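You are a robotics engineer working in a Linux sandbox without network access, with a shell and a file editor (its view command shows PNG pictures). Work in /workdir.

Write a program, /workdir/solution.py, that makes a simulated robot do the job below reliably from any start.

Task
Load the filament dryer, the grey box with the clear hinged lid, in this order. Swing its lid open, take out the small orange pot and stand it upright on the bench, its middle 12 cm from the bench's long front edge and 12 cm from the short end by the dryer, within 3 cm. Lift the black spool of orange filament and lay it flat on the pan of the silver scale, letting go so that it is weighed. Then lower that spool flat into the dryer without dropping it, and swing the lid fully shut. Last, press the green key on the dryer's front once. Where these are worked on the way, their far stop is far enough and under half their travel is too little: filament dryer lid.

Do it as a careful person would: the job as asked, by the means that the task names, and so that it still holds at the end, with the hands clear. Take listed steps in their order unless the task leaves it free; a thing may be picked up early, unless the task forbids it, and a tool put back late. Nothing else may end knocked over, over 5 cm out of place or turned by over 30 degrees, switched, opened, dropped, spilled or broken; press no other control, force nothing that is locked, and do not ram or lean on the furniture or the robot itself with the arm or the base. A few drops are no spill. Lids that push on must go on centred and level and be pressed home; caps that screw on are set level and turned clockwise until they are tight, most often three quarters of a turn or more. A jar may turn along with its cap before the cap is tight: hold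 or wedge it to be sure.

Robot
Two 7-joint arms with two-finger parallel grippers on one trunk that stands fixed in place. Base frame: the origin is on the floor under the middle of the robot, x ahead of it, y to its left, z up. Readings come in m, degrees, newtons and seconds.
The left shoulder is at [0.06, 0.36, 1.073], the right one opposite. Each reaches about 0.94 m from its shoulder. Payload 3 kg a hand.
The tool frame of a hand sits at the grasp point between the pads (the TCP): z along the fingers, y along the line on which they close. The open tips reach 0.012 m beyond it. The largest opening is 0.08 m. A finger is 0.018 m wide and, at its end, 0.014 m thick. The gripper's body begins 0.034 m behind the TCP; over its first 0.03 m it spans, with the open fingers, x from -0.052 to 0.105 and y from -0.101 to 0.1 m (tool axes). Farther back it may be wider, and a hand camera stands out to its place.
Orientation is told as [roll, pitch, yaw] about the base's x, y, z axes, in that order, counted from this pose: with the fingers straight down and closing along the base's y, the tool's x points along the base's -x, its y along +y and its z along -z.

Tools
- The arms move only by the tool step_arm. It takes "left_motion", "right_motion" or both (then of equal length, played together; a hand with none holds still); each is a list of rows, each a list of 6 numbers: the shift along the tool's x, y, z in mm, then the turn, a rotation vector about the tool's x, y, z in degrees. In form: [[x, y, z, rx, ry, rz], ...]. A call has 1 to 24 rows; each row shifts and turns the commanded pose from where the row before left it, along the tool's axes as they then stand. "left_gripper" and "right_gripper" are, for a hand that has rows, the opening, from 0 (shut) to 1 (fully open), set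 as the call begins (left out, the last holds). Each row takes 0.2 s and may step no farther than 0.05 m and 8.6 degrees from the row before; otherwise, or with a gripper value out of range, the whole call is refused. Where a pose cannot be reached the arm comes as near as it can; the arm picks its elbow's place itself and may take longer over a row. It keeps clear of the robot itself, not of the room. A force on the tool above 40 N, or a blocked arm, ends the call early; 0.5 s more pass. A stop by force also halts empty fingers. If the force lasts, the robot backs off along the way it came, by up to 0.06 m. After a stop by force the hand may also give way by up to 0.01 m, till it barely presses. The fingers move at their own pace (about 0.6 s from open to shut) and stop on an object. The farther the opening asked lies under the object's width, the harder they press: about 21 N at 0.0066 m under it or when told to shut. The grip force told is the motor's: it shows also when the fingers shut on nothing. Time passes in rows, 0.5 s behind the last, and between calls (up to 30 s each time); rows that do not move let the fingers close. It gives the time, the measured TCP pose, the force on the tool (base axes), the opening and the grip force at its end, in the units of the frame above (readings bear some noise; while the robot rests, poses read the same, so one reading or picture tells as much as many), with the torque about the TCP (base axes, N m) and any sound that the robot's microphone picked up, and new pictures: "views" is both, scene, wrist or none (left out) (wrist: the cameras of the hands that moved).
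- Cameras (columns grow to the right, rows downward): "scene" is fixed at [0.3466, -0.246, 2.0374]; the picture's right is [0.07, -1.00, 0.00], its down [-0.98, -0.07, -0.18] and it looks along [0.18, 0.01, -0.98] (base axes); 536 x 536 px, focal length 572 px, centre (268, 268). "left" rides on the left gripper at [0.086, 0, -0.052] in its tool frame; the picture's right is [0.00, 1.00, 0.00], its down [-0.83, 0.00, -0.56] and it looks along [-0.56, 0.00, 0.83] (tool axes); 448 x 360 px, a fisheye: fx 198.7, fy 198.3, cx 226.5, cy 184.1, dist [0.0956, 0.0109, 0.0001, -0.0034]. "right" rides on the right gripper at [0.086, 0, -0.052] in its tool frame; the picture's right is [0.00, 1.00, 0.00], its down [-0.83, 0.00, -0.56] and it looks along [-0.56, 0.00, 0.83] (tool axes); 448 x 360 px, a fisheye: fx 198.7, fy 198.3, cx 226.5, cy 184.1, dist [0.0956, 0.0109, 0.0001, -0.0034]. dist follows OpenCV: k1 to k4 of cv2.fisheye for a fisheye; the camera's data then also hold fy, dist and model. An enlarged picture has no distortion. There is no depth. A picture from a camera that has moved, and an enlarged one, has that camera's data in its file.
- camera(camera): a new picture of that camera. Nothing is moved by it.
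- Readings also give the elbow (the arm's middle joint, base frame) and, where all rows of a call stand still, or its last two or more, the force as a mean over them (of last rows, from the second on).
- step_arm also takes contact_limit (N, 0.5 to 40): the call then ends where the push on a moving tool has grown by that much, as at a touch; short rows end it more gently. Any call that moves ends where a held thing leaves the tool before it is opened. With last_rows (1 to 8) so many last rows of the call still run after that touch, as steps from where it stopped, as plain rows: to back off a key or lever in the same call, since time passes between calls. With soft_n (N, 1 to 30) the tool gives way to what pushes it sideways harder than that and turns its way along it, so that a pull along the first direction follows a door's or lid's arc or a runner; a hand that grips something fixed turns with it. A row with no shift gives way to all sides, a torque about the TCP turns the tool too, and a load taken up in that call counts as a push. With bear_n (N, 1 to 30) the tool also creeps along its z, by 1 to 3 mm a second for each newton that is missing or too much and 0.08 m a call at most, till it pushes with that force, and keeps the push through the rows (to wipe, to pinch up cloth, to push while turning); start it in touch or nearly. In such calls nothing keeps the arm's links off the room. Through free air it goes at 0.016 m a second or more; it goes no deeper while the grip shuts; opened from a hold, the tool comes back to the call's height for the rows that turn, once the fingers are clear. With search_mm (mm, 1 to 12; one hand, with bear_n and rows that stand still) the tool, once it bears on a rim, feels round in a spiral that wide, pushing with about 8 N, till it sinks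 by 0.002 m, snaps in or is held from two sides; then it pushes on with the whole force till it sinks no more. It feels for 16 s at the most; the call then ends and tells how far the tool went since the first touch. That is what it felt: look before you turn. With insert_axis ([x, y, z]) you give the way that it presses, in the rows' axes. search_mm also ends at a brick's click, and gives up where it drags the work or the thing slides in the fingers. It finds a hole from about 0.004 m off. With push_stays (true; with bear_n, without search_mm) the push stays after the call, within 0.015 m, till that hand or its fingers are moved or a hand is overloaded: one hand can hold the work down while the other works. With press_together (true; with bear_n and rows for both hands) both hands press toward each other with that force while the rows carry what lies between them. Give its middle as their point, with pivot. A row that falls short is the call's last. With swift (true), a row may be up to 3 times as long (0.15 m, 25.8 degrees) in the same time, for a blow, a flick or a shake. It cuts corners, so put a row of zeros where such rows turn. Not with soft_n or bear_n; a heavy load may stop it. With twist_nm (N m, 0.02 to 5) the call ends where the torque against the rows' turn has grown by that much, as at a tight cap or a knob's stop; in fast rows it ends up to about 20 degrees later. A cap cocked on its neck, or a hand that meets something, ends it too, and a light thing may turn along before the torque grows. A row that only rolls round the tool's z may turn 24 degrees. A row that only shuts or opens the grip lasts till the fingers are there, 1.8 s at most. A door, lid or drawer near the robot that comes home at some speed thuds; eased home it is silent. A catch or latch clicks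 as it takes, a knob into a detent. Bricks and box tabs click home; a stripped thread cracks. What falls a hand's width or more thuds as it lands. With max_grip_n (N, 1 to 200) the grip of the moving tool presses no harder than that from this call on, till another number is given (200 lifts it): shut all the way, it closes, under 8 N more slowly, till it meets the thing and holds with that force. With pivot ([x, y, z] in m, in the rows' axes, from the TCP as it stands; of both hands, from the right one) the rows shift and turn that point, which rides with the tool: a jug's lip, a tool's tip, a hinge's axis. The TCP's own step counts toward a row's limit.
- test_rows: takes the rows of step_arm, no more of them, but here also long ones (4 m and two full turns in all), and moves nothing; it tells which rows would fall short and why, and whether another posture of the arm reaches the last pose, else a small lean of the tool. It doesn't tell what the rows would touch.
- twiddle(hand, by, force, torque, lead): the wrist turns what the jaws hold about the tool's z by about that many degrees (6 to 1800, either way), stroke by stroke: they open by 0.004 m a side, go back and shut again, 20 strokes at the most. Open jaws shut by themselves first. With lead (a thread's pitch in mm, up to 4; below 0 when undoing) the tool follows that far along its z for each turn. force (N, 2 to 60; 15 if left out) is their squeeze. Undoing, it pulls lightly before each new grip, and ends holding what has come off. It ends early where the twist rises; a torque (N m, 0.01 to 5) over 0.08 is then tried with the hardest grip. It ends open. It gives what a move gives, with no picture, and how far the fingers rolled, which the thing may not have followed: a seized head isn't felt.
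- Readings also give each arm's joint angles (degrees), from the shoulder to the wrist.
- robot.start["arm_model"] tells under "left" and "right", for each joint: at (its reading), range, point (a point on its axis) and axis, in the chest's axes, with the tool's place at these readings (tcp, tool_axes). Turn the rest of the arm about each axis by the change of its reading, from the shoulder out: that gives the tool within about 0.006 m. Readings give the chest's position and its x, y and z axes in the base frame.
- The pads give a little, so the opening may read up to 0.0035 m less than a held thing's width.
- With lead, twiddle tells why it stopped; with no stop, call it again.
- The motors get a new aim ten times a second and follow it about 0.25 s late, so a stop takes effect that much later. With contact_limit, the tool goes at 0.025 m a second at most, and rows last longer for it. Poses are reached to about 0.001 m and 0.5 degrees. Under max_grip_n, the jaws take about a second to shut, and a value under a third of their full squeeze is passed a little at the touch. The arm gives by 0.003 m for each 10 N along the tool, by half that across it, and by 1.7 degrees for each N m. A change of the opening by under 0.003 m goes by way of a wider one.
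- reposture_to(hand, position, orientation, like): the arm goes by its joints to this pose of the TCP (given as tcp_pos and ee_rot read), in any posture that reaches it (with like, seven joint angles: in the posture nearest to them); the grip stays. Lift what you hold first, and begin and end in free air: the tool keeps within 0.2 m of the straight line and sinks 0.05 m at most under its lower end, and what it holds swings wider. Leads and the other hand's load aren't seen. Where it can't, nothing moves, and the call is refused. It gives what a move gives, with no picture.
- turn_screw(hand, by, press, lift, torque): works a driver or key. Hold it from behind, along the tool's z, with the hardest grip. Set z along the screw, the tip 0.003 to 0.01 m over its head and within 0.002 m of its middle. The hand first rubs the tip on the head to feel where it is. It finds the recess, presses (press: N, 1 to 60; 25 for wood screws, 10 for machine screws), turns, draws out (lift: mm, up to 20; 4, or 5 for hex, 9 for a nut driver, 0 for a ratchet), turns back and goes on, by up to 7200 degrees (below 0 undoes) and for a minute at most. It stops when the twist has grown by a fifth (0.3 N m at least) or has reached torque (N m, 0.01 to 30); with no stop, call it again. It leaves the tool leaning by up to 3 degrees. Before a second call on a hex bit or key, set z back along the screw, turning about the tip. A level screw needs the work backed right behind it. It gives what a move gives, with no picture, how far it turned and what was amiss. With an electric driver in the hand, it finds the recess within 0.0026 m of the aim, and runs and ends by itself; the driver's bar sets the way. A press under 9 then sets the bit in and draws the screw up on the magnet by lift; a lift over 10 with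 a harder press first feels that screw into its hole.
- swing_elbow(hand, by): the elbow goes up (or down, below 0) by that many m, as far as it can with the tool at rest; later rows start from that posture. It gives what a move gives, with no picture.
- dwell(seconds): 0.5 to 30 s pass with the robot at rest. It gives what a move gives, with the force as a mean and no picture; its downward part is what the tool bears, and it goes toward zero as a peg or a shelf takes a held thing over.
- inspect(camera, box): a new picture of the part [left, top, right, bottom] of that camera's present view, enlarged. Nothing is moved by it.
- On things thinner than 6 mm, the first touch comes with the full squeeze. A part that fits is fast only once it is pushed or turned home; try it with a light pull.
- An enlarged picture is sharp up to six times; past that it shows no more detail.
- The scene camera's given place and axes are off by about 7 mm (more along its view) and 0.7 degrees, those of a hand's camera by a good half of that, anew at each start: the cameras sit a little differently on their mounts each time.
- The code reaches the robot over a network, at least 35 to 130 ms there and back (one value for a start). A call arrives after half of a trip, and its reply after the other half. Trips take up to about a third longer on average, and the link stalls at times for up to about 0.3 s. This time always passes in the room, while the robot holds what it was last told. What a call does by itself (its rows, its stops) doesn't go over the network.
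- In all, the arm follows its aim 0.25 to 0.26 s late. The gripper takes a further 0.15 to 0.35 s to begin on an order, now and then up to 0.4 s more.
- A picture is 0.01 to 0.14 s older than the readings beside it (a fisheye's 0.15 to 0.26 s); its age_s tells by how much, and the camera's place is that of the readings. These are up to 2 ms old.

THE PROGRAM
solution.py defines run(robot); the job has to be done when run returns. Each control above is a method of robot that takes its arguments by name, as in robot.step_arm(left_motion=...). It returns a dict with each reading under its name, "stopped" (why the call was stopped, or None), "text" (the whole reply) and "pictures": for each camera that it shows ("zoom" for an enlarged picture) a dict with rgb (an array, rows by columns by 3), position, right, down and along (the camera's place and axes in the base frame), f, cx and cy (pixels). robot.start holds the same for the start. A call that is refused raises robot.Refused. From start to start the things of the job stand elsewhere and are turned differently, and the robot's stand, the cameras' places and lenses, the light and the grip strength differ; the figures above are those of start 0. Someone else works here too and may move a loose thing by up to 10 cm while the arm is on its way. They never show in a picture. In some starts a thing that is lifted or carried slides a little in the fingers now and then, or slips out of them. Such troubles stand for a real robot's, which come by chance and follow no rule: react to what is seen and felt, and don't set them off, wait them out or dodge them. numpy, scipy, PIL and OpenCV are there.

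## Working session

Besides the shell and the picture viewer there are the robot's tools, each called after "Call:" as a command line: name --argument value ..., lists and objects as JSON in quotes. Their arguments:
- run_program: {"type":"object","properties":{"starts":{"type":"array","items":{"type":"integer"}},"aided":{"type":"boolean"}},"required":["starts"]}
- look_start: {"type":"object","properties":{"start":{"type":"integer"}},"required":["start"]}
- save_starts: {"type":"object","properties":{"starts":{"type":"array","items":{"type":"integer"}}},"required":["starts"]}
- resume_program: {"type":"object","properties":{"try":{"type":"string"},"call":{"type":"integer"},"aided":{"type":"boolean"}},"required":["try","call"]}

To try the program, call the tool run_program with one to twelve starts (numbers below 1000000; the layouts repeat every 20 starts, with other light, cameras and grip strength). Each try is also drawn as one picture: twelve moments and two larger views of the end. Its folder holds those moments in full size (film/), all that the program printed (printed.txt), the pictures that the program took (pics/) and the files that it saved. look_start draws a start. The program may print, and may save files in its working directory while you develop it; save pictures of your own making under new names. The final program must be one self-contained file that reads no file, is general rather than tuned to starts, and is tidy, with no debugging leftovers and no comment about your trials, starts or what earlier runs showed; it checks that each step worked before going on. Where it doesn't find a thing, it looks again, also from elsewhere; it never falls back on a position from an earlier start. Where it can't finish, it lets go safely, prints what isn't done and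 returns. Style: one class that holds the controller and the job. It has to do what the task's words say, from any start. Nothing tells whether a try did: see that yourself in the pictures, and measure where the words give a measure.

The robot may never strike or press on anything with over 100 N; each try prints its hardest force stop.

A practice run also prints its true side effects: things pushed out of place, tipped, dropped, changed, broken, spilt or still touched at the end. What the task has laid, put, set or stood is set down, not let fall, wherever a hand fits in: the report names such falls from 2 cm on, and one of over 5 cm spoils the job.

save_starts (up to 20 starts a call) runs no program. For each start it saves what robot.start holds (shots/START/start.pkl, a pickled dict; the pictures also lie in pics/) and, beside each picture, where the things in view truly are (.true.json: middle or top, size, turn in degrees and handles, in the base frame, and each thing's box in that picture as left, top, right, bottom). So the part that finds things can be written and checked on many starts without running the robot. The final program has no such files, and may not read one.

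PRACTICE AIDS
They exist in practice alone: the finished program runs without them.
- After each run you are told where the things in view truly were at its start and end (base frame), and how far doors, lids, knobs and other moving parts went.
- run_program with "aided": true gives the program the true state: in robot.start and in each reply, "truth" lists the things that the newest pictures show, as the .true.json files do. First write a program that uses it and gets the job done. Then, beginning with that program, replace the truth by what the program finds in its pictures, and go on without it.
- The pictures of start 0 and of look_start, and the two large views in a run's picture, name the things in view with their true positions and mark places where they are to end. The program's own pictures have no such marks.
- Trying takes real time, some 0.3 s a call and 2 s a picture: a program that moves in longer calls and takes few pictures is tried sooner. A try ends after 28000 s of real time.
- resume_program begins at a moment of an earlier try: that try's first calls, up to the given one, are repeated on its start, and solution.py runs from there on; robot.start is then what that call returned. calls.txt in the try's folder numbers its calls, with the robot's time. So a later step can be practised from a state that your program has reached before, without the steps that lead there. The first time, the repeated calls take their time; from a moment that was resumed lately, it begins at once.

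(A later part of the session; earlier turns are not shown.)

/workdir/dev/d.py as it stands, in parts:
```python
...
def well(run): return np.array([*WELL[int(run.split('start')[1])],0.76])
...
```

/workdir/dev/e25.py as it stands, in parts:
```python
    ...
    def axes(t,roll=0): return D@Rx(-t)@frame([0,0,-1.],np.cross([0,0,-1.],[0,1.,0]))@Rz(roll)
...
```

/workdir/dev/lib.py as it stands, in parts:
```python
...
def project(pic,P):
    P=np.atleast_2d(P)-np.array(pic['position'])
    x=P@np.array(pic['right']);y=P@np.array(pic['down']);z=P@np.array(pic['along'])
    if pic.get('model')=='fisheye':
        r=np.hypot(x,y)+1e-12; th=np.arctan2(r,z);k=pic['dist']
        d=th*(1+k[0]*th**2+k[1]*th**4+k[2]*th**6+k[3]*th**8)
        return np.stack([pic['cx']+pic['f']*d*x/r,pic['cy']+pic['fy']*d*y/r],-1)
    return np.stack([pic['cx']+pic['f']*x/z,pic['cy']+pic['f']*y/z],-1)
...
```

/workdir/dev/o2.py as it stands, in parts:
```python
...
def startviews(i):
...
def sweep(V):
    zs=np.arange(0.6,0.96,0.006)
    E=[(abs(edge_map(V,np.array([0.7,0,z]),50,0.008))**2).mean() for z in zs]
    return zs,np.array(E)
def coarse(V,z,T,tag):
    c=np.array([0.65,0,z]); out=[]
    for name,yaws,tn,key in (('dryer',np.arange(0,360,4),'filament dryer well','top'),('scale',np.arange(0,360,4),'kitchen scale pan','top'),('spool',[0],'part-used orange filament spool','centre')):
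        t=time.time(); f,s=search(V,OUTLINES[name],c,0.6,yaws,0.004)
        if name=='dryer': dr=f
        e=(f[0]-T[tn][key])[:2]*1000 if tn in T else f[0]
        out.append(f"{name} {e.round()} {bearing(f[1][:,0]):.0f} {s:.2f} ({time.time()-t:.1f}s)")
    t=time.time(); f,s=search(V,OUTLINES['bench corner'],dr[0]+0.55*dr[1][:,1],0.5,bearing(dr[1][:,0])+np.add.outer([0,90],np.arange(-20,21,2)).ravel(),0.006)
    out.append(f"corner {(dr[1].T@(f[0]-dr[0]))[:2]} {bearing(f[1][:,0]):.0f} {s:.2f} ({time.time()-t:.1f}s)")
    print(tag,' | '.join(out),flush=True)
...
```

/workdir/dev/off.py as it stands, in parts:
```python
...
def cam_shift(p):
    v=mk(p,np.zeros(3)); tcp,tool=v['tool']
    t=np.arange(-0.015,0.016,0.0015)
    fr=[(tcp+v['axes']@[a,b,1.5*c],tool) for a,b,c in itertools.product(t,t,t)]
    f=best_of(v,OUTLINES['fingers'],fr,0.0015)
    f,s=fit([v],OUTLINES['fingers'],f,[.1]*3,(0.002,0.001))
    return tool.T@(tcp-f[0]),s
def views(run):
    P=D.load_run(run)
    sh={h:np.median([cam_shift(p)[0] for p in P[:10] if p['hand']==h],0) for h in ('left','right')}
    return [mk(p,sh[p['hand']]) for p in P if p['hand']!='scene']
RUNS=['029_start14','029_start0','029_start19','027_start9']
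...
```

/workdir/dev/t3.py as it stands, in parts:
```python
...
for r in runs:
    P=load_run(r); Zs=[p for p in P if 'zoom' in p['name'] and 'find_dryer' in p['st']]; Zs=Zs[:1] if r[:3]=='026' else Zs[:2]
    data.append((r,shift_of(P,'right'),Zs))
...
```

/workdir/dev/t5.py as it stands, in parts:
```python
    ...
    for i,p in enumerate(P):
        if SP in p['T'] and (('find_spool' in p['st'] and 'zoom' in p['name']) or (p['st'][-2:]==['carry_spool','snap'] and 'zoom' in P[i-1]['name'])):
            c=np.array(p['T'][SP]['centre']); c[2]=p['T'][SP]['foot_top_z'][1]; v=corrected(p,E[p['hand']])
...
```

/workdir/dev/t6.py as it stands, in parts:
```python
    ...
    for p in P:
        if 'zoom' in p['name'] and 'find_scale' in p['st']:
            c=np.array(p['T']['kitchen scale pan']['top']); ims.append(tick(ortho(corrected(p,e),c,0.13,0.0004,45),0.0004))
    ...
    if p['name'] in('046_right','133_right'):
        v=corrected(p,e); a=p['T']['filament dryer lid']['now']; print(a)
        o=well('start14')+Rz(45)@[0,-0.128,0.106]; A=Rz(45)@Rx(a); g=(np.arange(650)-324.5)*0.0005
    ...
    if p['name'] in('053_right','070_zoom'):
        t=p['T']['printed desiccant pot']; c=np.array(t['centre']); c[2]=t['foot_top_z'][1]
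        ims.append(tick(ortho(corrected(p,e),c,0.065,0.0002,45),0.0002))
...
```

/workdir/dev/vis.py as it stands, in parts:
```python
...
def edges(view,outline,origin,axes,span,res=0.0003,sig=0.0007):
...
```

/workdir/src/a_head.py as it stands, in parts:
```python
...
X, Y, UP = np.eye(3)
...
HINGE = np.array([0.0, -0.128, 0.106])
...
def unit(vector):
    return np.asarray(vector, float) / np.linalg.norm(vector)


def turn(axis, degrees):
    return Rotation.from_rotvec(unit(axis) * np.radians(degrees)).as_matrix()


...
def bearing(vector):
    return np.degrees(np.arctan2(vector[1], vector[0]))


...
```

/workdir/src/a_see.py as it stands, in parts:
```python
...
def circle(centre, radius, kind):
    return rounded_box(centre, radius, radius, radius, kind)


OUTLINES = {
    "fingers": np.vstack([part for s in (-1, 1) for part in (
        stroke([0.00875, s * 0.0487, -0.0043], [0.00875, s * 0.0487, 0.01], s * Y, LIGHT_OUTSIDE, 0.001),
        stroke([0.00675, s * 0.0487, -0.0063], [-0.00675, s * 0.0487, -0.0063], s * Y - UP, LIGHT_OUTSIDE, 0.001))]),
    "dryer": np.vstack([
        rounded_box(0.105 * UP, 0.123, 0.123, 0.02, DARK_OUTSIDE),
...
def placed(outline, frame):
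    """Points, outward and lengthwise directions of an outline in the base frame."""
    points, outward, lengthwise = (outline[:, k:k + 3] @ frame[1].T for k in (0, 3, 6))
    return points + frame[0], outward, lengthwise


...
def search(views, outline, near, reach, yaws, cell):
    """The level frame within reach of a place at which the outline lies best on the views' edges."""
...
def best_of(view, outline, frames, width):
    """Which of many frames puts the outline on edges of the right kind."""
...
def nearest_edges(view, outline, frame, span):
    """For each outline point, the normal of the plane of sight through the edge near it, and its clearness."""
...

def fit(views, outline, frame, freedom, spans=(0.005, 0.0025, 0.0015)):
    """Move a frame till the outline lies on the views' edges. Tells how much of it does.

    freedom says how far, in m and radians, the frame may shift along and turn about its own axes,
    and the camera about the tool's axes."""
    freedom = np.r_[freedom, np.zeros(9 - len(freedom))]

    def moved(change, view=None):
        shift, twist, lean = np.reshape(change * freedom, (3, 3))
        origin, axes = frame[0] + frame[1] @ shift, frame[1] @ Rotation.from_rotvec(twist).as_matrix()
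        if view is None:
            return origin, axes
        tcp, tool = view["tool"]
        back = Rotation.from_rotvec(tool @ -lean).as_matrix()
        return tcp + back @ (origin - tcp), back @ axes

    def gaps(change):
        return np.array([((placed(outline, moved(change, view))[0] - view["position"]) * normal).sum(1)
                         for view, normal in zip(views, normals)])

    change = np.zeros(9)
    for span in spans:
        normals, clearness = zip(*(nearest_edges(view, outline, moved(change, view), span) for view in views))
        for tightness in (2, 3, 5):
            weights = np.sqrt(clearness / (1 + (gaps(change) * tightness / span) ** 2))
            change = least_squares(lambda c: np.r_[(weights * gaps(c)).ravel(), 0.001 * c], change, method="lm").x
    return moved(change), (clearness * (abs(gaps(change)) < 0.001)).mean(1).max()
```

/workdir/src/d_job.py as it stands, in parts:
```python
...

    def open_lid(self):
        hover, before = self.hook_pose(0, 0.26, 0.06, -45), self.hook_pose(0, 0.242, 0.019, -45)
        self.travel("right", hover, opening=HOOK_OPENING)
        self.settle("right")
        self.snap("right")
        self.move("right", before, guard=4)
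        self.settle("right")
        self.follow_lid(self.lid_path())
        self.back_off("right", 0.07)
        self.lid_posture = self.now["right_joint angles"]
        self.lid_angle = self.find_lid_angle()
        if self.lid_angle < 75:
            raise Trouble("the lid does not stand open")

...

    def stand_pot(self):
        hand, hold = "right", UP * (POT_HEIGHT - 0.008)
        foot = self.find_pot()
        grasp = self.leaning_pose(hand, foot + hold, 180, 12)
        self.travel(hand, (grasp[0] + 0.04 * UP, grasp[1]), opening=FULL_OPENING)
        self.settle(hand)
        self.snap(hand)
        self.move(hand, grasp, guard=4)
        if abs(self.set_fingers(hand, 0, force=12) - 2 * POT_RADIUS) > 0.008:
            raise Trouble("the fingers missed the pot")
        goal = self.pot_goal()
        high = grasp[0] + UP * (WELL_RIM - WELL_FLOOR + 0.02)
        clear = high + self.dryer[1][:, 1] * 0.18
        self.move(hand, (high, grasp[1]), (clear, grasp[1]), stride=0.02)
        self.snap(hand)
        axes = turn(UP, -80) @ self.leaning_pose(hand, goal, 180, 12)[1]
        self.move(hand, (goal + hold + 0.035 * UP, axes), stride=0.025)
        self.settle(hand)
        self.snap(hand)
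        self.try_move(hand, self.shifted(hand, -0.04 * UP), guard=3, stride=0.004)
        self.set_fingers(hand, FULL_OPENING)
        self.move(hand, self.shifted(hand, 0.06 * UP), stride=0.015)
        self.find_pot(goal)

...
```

```bash
cd /workdir/dev; cat > o3.py <<'EOF'
from o2 import *
for i in range(20):
    V,T,s=startviews(i)
    zs,E=sweep(V); coarse(V,zs[E.argmax()]-0.008,T,f'{i} z={zs[E.argmax()]:.3f}')
EOF
python3 o3.py | sed 's/([0-9.]*s)//g'
cat > o4.py <<'EOF'
from off import *
for run in RUNS:
    V=views(run); w=D.well(run)
    Z=[v for v in V if 'zoom' in v['name'] and 'find_dryer' in v['st']][:2]
    H=[v for v in V if v['st'][-2:]==['open_lid','snap']]
    f0=(w+[0.006,-0.005,0.008],turn(UP,44))
    def rep(tag,r): f,s=r; print(run,tag,(turn(UP,45).T@(f[0]-w)*1000).round(1),round(bearing(f[1][:,0]),2),round(s,2))
    t=time.time()
    f1,s=fit(Z[:1],OUTLINES['dryer'],f0,[.1,.1,.1,0,0,1],(0.012,0.005,0.0025,0.0015)); rep('z1',(f1,s))
    rep('z2',fit(Z[1:],OUTLINES['dryer'],f1,[.1,.1,.1,0,0,1]))
    rep('z12',fit(Z,OUTLINES['dryer'],f1,[.1,.1,.1,0,0,1]))
    rep('z12 tilt',fit(Z,OUTLINES['dryer'],f1,[.1,.1,.1,0,0,1,.01,.01,.01]))
    rep('h',fit(H,OUTLINES['dryer'],f1,[.1,.1,.1,0,0,1]))
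    rep('z12h tilt',fit(Z+H,OUTLINES['dryer'],f1,[.1,.1,.1,0,0,1,.01,.01,.01]))
    print(time.time()-t)
EOF
python3 o4.py
```

```text
0 z=0.780 dryer [-8.  2.] 44 0.44  | scale [-5. -4.] 44 0.60  | spool [-1. -5.] 0 0.59  | corner [-0.1901  0.7419] 46 0.65 
1 z=0.774 dryer [-7.  2.] 44 0.44  | scale [-5.  1.] 44 0.55  | spool [-2.  0.] 0 0.59  | corner [-0.1817  0.7505] 44 0.62 
2 z=0.768 dryer [ 9. -6.] 44 0.44  | scale [3. 1.] 44 0.58  | spool [5. 0.] 0 0.57  | corner [-0.1945  0.7545] 46 0.62 
3 z=0.768 dryer [9. 2.] 44 0.39  | scale [-1.  1.] 44 0.50  | spool [-1.  4.] 0 0.51  | corner [-0.2073  0.7585] 46 0.63 
4 z=0.768 dryer [0. 2.] 44 0.45  | scale [-1.  0.] 44 0.57  | spool [ 1. -1.] 0 0.58  | corner [-0.1987  0.7502] 46 0.67 
5 z=0.774 dryer [1. 2.] 44 0.44  | scale [-5. -3.] 44 0.54  | spool [-6. -6.] 0 0.53  | corner [-0.1987  0.7502] 46 0.63 
6 z=0.762 dryer [ 1. -0.  1.] 44 0.53  | scale [3. 1.] 44 0.61  | spool [2. 3.] 0 0.60  | corner [-0.1988  0.7587] 46 0.59 
7 z=0.768 dryer [ 1. -2.] 44 0.51  | scale [-1. -3.] 44 0.57  | spool [ 1. -1.] 0 0.60  | corner [-0.1862  0.7632] 44 0.62 
8 z=0.780 dryer [ 1. -0.  1.] 44 0.42  | scale [-5. -3.] 44 0.60  | spool [-3. -8.] 0 0.55  | corner [-0.1857  0.7377] 46 0.61 
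9 z=0.768 dryer [1. 1.] 44 0.48  | scale [-1.  0.] 44 0.59  | spool [1. 2.] 0 0.53  | corner [-0.1862  0.7632] 44 0.66 
10 z=0.774 dryer [-7.  6.] 44 0.42  | scale [-5.  1.] 44 0.59  | spool [-4. -2.] 0 0.60  | corner [-0.1944  0.746 ] 46 0.68 
11 z=0.768 dryer [ 4. -2.] 44 0.43  | scale [-1.  0.] 44 0.62  | spool [-3.  0.] 0 0.59  | corner [-0.1862  0.7632] 44 0.59 
12 z=0.768 dryer [1. 2.] 44 0.51  | scale [3. 1.] 44 0.62  | spool [5. 6.] 0 0.57  | corner [-0.1862  0.7632] 44 0.64 
13 z=0.780 dryer [-11.   6.] 44 0.38  | scale [-9.  1.] 44 0.57  | spool [-2. -3.] 0 0.53  | corner [-0.1901  0.7419] 46 0.63 
14 z=0.774 dryer [1. 2.] 44 0.44  | scale [-5.  1.] 44 0.62  | spool [-8. -5.] 0 0.54  | corner [-0.1987  0.7502] 46 0.66 
15 z=0.768 dryer [ 0. -6.] 44 0.47  | scale [-1. -4.] 44 0.61  | spool [-2. -2.] 0 0.58  | corner [-0.1862  0.7632] 44 0.65 
16 z=0.768 dryer [9. 2.] 44 0.45  | scale [7. 1.] 44 0.54  | spool [6. 1.] 0 0.59  | corner [-0.1988  0.7587] 46 0.57 
17 z=0.780 dryer [-3.  6.] 44 0.44  | scale [-1. -3.] 44 0.61  | spool [ 0. -5.] 0 0.60  | corner [-0.1942  0.7376] 46 0.65 
18 z=0.762 dryer [ 1. -2.] 44 0.54  | scale [-1.  1.] 44 0.59  | spool [0. 4.] 0 0.64  | corner [-0.1988  0.7587] 46 0.63 
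19 z=0.774 dryer [-7.  2.] 44 0.39  | scale [-5. -3.] 44 0.59  | spool [-6. -3.] 0 0.52  | corner [-0.186   0.7547] 44 0.68 
029_start14 z1 [ 0.  -7.8 -2.1] 44.95 0.48
029_start14 z2 [-0.8 -8.1  0.1] 45.09 0.51
029_start14 z12 [-0.6 -7.9 -0.5] 45.09 0.51
029_start14 z12 tilt [-0.8 -7.7  0. ] 44.1 0.51
029_start14 h [ 1.2 -9.3 -1.8] 45.31 0.38
029_start14 z12h tilt [-0.2 -8.1 -0.3] 44.71 0.51
0.2947366237640381
029_start0 z1 [ 2. -7. -2.] 44.9 0.5
029_start0 z2 [-1.9 -5.3 -1.7] 44.85 0.48
029_start0 z12 [ 1.8 -6.  -1.5] 45.12 0.44
029_start0 z12 tilt [-0.6 -8.1 -0.6] 44.12 0.49
029_start0 h [-0.2 -9.6 -2.4] 45.09 0.37
029_start0 z12h tilt [ 0.3 -8.7 -1.4] 45.01 0.44
0.3107013702392578
029_start19 z1 [ 0.5 -7.6 -0. ] 45.05 0.37
029_start19 z2 [-0.8 -7.  -0.7] 44.92 0.51
029_start19 z12 [-0.8 -7.5 -0.7] 44.87 0.44
029_start19 z12 tilt [-1.  -7.6 -0.3] 43.84 0.51
029_start19 h [ 0.1 -8.3  0.6] 45.15 0.44
029_start19 z12h tilt [-0.1 -8.3 -0.4] 44.44 0.49
0.31033849716186523
027_start9 z1 [-0.2 -8.5 -2.1] 44.66 0.46
027_start9 z2 [-1.  -7.5 -0.7] 44.65 0.51
027_start9 z12 [-0.9 -7.7 -1.1] 44.65 0.49
027_start9 z12 tilt [-1.  -7.8 -0.8] 43.93 0.52
027_start9 h [ 0.  -8.7 -1.2] 45.07 0.51
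027_start9 z12h tilt [-0.5 -8.3 -1. ] 44.48 0.5
0.2933380603790283
```

```bash
cd /workdir/dev; cat >> ../src/a_see.py <<'EOF'


def locate(views, outline, near, reach, yaws):
    """The level frame of a thing within reach of a place, and how much of its outline was seen."""
    (origin, axes), _ = search(views, outline, near, reach, yaws, 0.003)
    ticks, twists = np.arange(-3, 4), (-2, 0, 2) if len(yaws) > 1 else (0,)
    frames = [(origin + 0.002 * (x * X + y * Y) + 0.004 * z * unit(views[0]["position"] - origin), turned)
              for turned in (turn(UP, twist) @ axes for twist in twists)
              for x, y, z in itertools.product(ticks, ticks, range(-5, 6))]
    frame = best_of(views[0], outline, frames, 0.0015)
    return fit(views, outline, frame, [0.1, 0.1, 0.1, 0, 0, len(yaws) > 1], (0.003, 0.0015))
EOF
cat > o4.py <<'EOF'
from off import *
for run in RUNS:
    V=views(run); w=D.well(run)
    Z=[v for v in V if 'zoom' in v['name'] and 'find_dryer' in v['st']][:2]
    H=[v for v in V if v['st'][-2:]==['open_lid','snap']]
    def rep(tag,r): f,s=r; print(run,tag,(turn(UP,45).T@(f[0]-w)*1000).round(1),round(bearing(f[1][:,0]),2),round(s,2))
    t=time.time()
    for dz in (-0.015,0.015):
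        f1,s=locate(Z[:1],OUTLINES['dryer'],w+[0.03,-0.05,dz],0.12,np.arange(20,70,3)); rep('z1',(f1,s))
    rep('z2',locate(Z[1:],OUTLINES['dryer'],w+[0.03,-0.05,dz],0.12,np.arange(20,70,3)))
    print(time.time()-t)
    S=(0.003,0.0015)
    rep('z12',fit(Z,OUTLINES['dryer'],f1,[.1,.1,.1,0,0,1],S))
    for k in (0.005,0.002,0.001):
        rep(f'z12 tilt {k}',fit(Z,OUTLINES['dryer'],f1,[.1,.1,.1,0,0,1,k,k,k],S))
    rep('h',fit(H,OUTLINES['dryer'],f1,[.1,.1,.1,0,0,1],S))
    for k in (0.005,0.002,0.001):
        rep(f'z12h tilt {k}',fit(Z+H,OUTLINES['dryer'],f1,[.1,.1,.1,0,0,1,k,k,k],S))
EOF
python3 o4.py
```

```text
029_start14 z1 [-0.1  0.2 -1.4] 45.1 0.81
029_start14 z1 [-0.  -0.2 -1.6] 45.12 0.82
029_start14 z2 [-0.9 -0.3  0.3] 45.08 0.93
1.046234369277954
029_start14 z12 [-0.7 -0.1 -0.6] 45.05 0.81
029_start14 z12 tilt 0.005 [-0.2  0.1  0.1] 44.68 0.93
029_start14 z12 tilt 0.002 [-0.1  0.   0.1] 45.03 0.92
029_start14 z12 tilt 0.001 [-0.2  0.   0. ] 45.1 0.92
029_start14 h [ 0.5 -1.3 -0. ] 45.28 0.56
029_start14 z12h tilt 0.005 [-0.1 -0.2  0.2] 44.92 0.92
029_start14 z12h tilt 0.002 [-0.  -0.2  0.2] 45.07 0.92
029_start14 z12h tilt 0.001 [-0.  -0.2  0.2] 45.13 0.92
029_start0 z1 [ 1.9  1.  -2. ] 45.01 0.76
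029_start0 z1 [ 2.   1.1 -1.8] 44.99 0.74
029_start0 z2 [-2.   1.6 -1.6] 44.88 0.95
1.0668256282806396
029_start0 z12 [ 1.7  1.5 -1.4] 44.89 0.92
029_start0 z12 tilt 0.005 [ 1.4  1.2 -1.4] 44.75 0.92
029_start0 z12 tilt 0.002 [ 1.5  1.2 -1.4] 44.86 0.92
029_start0 z12 tilt 0.001 [ 1.6  1.3 -1.4] 44.89 0.92
029_start0 h [-0.3 -0.  -2.2] 45.14 0.28
029_start0 z12h tilt 0.005 [ 0.9  0.7 -1.6] 44.78 0.83
029_start0 z12h tilt 0.002 [ 1.   0.8 -1.6] 44.83 0.85
029_start0 z12h tilt 0.001 [ 1.2  1.  -1.6] 44.85 0.87
029_start19 z1 [ 0.4 -0.1 -2. ] 44.85 0.77
029_start19 z1 [ 0.3 -0.4 -1.8] 44.95 0.89
029_start19 z2 [-0.6  0.6 -1.8] 44.83 0.75
1.0361144542694092
029_start19 z12 [-0.8  0.2 -0.6] 44.86 0.92
029_start19 z12 tilt 0.005 [-0.5  0.  -0.3] 44.44 0.93
029_start19 z12 tilt 0.002 [-0.4  0.  -0.3] 44.81 0.93
029_start19 z12 tilt 0.001 [-0.4  0.1 -0.4] 44.89 0.93
029_start19 h [ 0.5 -1.4 -0.4] 45.05 0.53
029_start19 z12h tilt 0.005 [-0.2 -0.1 -0.1] 44.6 0.92
029_start19 z12h tilt 0.002 [-0.1 -0.2 -0.1] 44.86 0.92
029_start19 z12h tilt 0.001 [-0.1 -0.2 -0.1] 44.94 0.92
027_start9 z1 [-0.  -0.5 -2.4] 44.6 0.71
027_start9 z1 [-0.2 -0.7 -1.9] 44.64 0.86
027_start9 z2 [-1.   0.5 -0.3] 44.67 0.96
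1.0599606037139893
027_start9 z12 [-0.9  0.3 -0.6] 44.65 0.95
027_start9 z12 tilt 0.005 [-0.9  0.  -0.4] 44.29 0.96
027_start9 z12 tilt 0.002 [-0.8 -0.  -0.4] 44.59 0.95
027_start9 z12 tilt 0.001 [-0.8  0.  -0.4] 44.65 0.95
027_start9 h [-0.2 -1.1 -0.4] 44.81 0.57
027_start9 z12h tilt 0.005 [-0.6 -0.1 -0.2] 44.47 0.96
027_start9 z12h tilt 0.002 [-0.6 -0.1 -0.2] 44.64 0.95
027_start9 z12h tilt 0.001 [-0.5 -0.  -0.2] 44.69 0.95
```

```bash
cd /workdir/dev; python3 - <<'EOF'
s=open('../src/a_see.py').read()
s=s.replace('''def fit(views, outline, frame, freedom, spans=(0.005, 0.0025, 0.0015)):
    """Move a frame till the outline lies on the views' edges. Tells how much of it does.

    freedom says how far, in m and radians, the frame may shift along and turn about its own axes,
    and the camera about the tool's axes."""
    freedom = np.r_[freedom, np.zeros(9 - len(freedom))]
''','''def fit(views, outline, frames, freedom, spans=(0.003, 0.002, 0.0015)):
    """From a rough frame for each view, the one that lays the outline on their edges, and how much of it lies so.

    freedom says how far, in m and radians, the frame may shift along and turn about its own axes,
    and the camera about the tool's axes."""
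    frame, freedom = frames[0], np.r_[freedom, np.zeros(9 - len(freedom))]
''')
s=s.replace('''zip(*(nearest_edges(view, outline, moved(change, view), span) for view in views))''','''zip(*(nearest_edges(view, outline, seen, span) for view, seen in zip(views, frames)))''')
s=s.replace('''method="lm").x
''','''method="lm").x
        frames = [moved(change, view) for view in views]
''')
s=s.replace("fit(views, outline, frame, [0.1, 0.1, 0.1, 0, 0, len(yaws) > 1], (0.003, 0.0015))","fit(views, outline, [frame] * len(views), [0.1, 0.1, 0.1, 0, 0, len(yaws) > 1])")
open('../src/a_see.py','w').write(s)
s=open('off.py').read().replace("OUTLINES['fingers'],f,[.1]","OUTLINES['fingers'],[f],[.1]"); open('off.py','w').write(s)
EOF
cat > o4.py <<'EOF'
from off import *
SP='part-used orange filament spool';PO='printed desiccant pot'
for run in RUNS+['027_start0','027_start14']:
    V=views(run); w=D.well(run)
    Z=[v for v in V if 'zoom' in v['name'] and 'find_dryer' in v['st']]
    def rep(tag,r,w=w): f,s=r; print(run,tag,(turn(UP,45).T@(f[0]-w)*1000).round(1),round(bearing(f[1][:,0]),2),round(s,2))
    F=[locate([z],OUTLINES['dryer'],w+[0.03,-0.05,0.01],0.12,np.arange(20,70,3)) for z in Z]
    for f in F: rep(' single',f)
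    for k in (0.002,0.001):
        r=fit(Z[:2],OUTLINES['dryer'],[f[0] for f in F[:2]],[.1,.1,.1,0,0,1,k,k,k]); rep(f'z12 tilt {k}',r)
    dr=r[0]
    for v in V:
        T=v['T']
        if 'find_lid_angle' in v['st'] or ('find_dryer' in v['st']):
            fr=[(dr[0]+dr[1]@HINGE,dr[1]@turn(X,a)) for a in np.arange(0,115,0.5)]
            f=best_of(v,OUTLINES['lid'],fr,0.0025); f,s=fit([v],OUTLINES['lid'],[f],[0,0,0,1])
            print('   lid',v['name'],round(np.degrees(np.arctan2(f[1][2,1],f[1][2,2])),1),round(s,2),T.get('filament dryer lid',{}).get('now'))
        for name,key,who in (('spool',SP,'find_spool'),('pot',PO,'find_pot'),('scale','kitchen scale pan','find_scale')):
            if key in T and (who in v['st'] or (name=='spool' and v['st'][-2:]==['carry_spool','snap']) or (name=='pot' and v['st'][-2:]==['stand_pot','snap'])):
                c=np.array(T[key].get('centre',T[key].get('top')),float); c[2]=T[key]['foot_top_z'][0] if name!='scale' else 0.76
                rep(f'   {name} {v["name"]} {v["st"][-2]}',locate([v],OUTLINES[name],c+[0.03,0.02,0.002],0.13,np.arange(20,70,3) if name=='scale' else [0]),c)
EOF
python3 o4.py
```

```text
029_start14  single [-0.1  0.  -1.6] 45.06 0.79
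029_start14  single [-0.9 -0.3  0.3] 45.08 0.93
029_start14  single [ 0.1  0.1 -0.9] 45.29 0.55
029_start14  single [-0.8 -0.4  0.3] 45.09 0.92
029_start14  single [-0.8 -0.5  0.5] 45.07 0.96
029_start14 z12 tilt 0.002 [-0.1  0.   0.2] 45.04 0.92
029_start14 z12 tilt 0.001 [-0.1  0.   0.1] 45.11 0.92
   lid 016_right -0.3 0.89 -0.0
   lid 017_zoom -0.8 0.84 -0.0
   lid 020_right 0.6 0.89 -0.0
   lid 021_zoom 1.3 0.68 -0.0
   lid 046_right 84.0 0.53 84.1
029_start14    pot 049_right zoom [  2.1  -1.7 -12.3] 0.0 1.0
029_start14    pot 050_zoom find_pot [  1.5  -1.2 -10.7] 0.0 1.0
029_start14    pot 053_right stand_pot [-2.7  3.5 -4.2] 0.0 0.97
029_start14    pot 059_right stand_pot [-2.2  2.7 -0.9] 0.0 0.94
029_start14    pot 063_right stand_pot [-0.2  4.4 -1.7] 0.0 0.96
029_start14    pot 069_right zoom [ -4.   -0.4 -14.6] 0.0 0.99
029_start14    pot 070_zoom find_pot [ -3.4  -0.5 -11. ] 0.0 1.0
029_start14    scale 073_right zoom [-0.9 -0.   0.6] 45.03 0.91
029_start14    scale 074_zoom find_scale [-1.2 -0.2 -0.1] 45.0 0.94
029_start14    spool 078_left zoom [-1.5  2.4 -0.6] 0.0 0.85
029_start14    spool 079_zoom find_spool [-1.5  1.7 -1.6] 0.0 0.78
029_start14    spool 083_left carry_spool [-1.  -0.4 -0. ] 0.0 0.73
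029_start14    spool 088_left carry_spool [-0.3  0.5  2. ] 0.0 0.52
029_start14    spool 094_left carry_spool [-0.7  0.2  2.3] 0.0 0.48
029_start14    spool 100_left zoom [ 0.1  2.3 -1.9] 0.0 0.74
029_start14    spool 101_zoom find_spool [-0.4  2.3 -1.1] 0.0 0.82
029_start14    spool 106_right zoom [ 0.7  0.1 -1.7] 0.0 0.77
029_start14    spool 107_zoom find_spool [-0.6  0.7  0.7] 0.0 0.77
029_start14    spool 111_right carry_spool [ 1.7  1.  -0.2] 0.0 0.8
029_start14    spool 116_right carry_spool [1.7 2.1 1.1] 0.0 0.57
029_start14    spool 119_right carry_spool [-0.3  1.   2.5] 0.0 0.57
029_start14    spool 125_right zoom [-0.2  0.3 -2.5] 0.0 0.82
029_start14    spool 126_zoom find_spool [-0.6  0.4 -1.9] 0.0 0.87
   lid 129_right 83.2 0.42 84.1
   lid 130_zoom 84.3 0.33 84.1
   lid 133_right 82.2 0.53 84.1
   lid 156_right 0.6 0.92 -0.0
   lid 157_zoom 1.1 0.7 -0.0
   lid 171_right 0.5 0.88 -0.0
   lid 172_zoom 1.1 0.71 -0.0
029_start0  single [ 6.9  0.3 -7.8] 44.96 0.68
029_start0  single [-1.9  1.6 -1.5] 44.87 0.95
029_start0 z12 tilt 0.002 [ 2.1  0.5 -4.1] 44.91 0.85
029_start0 z12 tilt 0.001 [ 1.5  1.  -3.9] 44.82 0.85
   lid 016_right 1.1 0.63 -0.0
   lid 017_zoom 0.8 0.68 -0.0
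   lid 020_right 13.5 0.46 -0.0
   lid 021_zoom 15.0 0.53 -0.0
   lid 040_right 86.8 0.32 84.3
029_start0    pot 042_right zoom [  0.7   0.1 -12.2] 0.0 0.99
029_start0    pot 043_zoom find_pot [ -0.1   0.6 -11. ] 0.0 1.0
029_start0    pot 048_right stand_pot [-3.3  3.7 -3.3] 0.0 0.99
029_start0    pot 054_right stand_pot [-2.2  1.7  0.5] 0.0 0.93
029_start0    pot 059_right stand_pot [ 0.1  3.5 -0.9] 0.0 0.97
029_start0    pot 066_right zoom [ -6.    0.7 -11.6] 0.0 1.0
029_start0    pot 067_zoom find_pot [-5.7  0.4 -9.3] 0.0 1.0
029_start0    scale 069_right zoom [-1.7  0.6 -1.7] 44.73 0.87
029_start0    scale 070_zoom find_scale [-2.1  0.6 -2.2] 44.71 0.93
029_start0    spool 074_right zoom [-1.1  0.5 -2.1] 0.0 0.81
029_start0    spool 075_zoom find_spool [-1.7  0.2 -2.4] 0.0 0.78
029_start0    spool 078_right carry_spool [-1.2  0.7  0.3] 0.0 0.77
029_start19  single [ 0.3 -0.2 -1.7] 44.92 0.85
029_start19  single [-0.9  0.2 -0.3] 44.9 0.93
029_start19 z12 tilt 0.002 [-0.3  0.  -0.2] 44.82 0.93
029_start19 z12 tilt 0.001 [-0.4  0.1 -0.3] 44.9 0.92
   lid 016_right 0.1 0.96 -0.0
   lid 017_zoom -0.4 0.88 -0.0
   lid 020_right 0.6 0.84 -0.0
   lid 021_zoom 1.4 0.74 -0.0
   lid 042_right 84.3 0.62 84.8
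029_start19    pot 045_right zoom [  2.3  -1.2 -13. ] 0.0 0.96
029_start19    pot 046_zoom find_pot [  1.7  -0.6 -11. ] 0.0 1.0
029_start19    pot 049_right stand_pot [ 0.3  3.  -4.4] 0.0 1.0
027_start9  single [ 1.4  1.3 12.3] 44.61 0.7
027_start9  single [-1.   0.5 -0.3] 44.66 0.96
027_start9 z12 tilt 0.002 [ 2.7  0.3 11.2] 44.7 0.67
027_start9 z12 tilt 0.001 [ 2.6  0.2 11.3] 44.67 0.62
   lid 016_right 101.0 0.05 -0.0
   lid 017_zoom 101.4 0.05 -0.0
   lid 020_right 0.2 0.74 -0.0
   lid 021_zoom -0.5 0.71 -0.0
027_start0  single [ 2.   0.8 -1.8] 44.93 0.78
027_start0  single [-1.5  1.5 -1.3] 44.85 0.95
027_start0 z12 tilt 0.002 [ 0.1  0.  -0.2] 44.87 0.96
027_start0 z12 tilt 0.001 [-0.2  0.4 -0.4] 44.87 0.95
   lid 016_right 72.2 0.09 -0.0
   lid 017_zoom 72.5 0.09 -0.0
   lid 020_right 80.9 0.1 -0.0
   lid 021_zoom 1.8 0.53 -0.0
027_start14  single [4.3 1.1 9.4] 45.12 0.53
027_start14  single [-0.6 -0.1  0.2] 45.08 0.93
027_start14 z12 tilt 0.002 [ 4.  -0.8 10.3] 45.2 0.56
027_start14 z12 tilt 0.001 [ 3.6 -0.2 11.4] 45.14 0.49
   lid 016_right 107.6 0.04 -0.0
   lid 017_zoom 31.6 0.16 -0.0
   lid 020_right 0.7 0.58 -0.0
   lid 021_zoom 1.6 0.49 -0.0
```

```bash
cd /workdir/dev; cat >> off.py <<'EOF'
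def overlay(v,items,scale=2,tag=''):
    im=cv2.resize(v['rgb'],None,fx=scale,fy=scale,interpolation=cv2.INTER_CUBIC)
    for outline,f,col in items:
        q=dict(v); q['right'],q['down'],q['along']=v['axes'].T
        for u,w in D.project(q,placed(outline,f)[0])[::2]:
            if abs(u)<2000 and abs(w)<2000: cv2.circle(im,(int(u*scale),int(w*scale)),1,col,-1)
    cv2.putText(im,tag or v['name'],(5,20),0,0.6,(255,255,0)); return im
def sheet(ims,cols,out='s.png'):
    H=max(i.shape[0] for i in ims); W=max(i.shape[1] for i in ims)
    S=np.zeros((H*-(-len(ims)//cols),W*cols,3),'uint8')
    for k,i in enumerate(ims): S[k//cols*H:k//cols*H+i.shape[0],k%cols*W:k%cols*W+i.shape[1]]=i
    cv2.imwrite('/workdir/dev/'+out,S[:,:,::-1])
EOF
cat > o5.py <<'EOF'
from off import *
ims=[]
for run,names in (('027_start9',['017_zoom']),('029_start0',['017_zoom']),('029_start14',['017_zoom','046_right','129_right','133_right'])):
    V={v['name']:v for v in views(run)}; dr=(D.well(run),turn(UP,45))
    for n in names:
        a=V[n]['T']['filament dryer lid']['now']
        ims.append(overlay(V[n],[(OUTLINES['dryer'],dr,(0,255,0))]+([(OUTLINES['lid'],(dr[0]+dr[1]@HINGE,dr[1]@turn(X,a)),(255,0,255))] if a>5 else []),1.5))
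sheet(ims,3)
EOF
python3 o5.py > /dev/null
```

```text
(no output)
```

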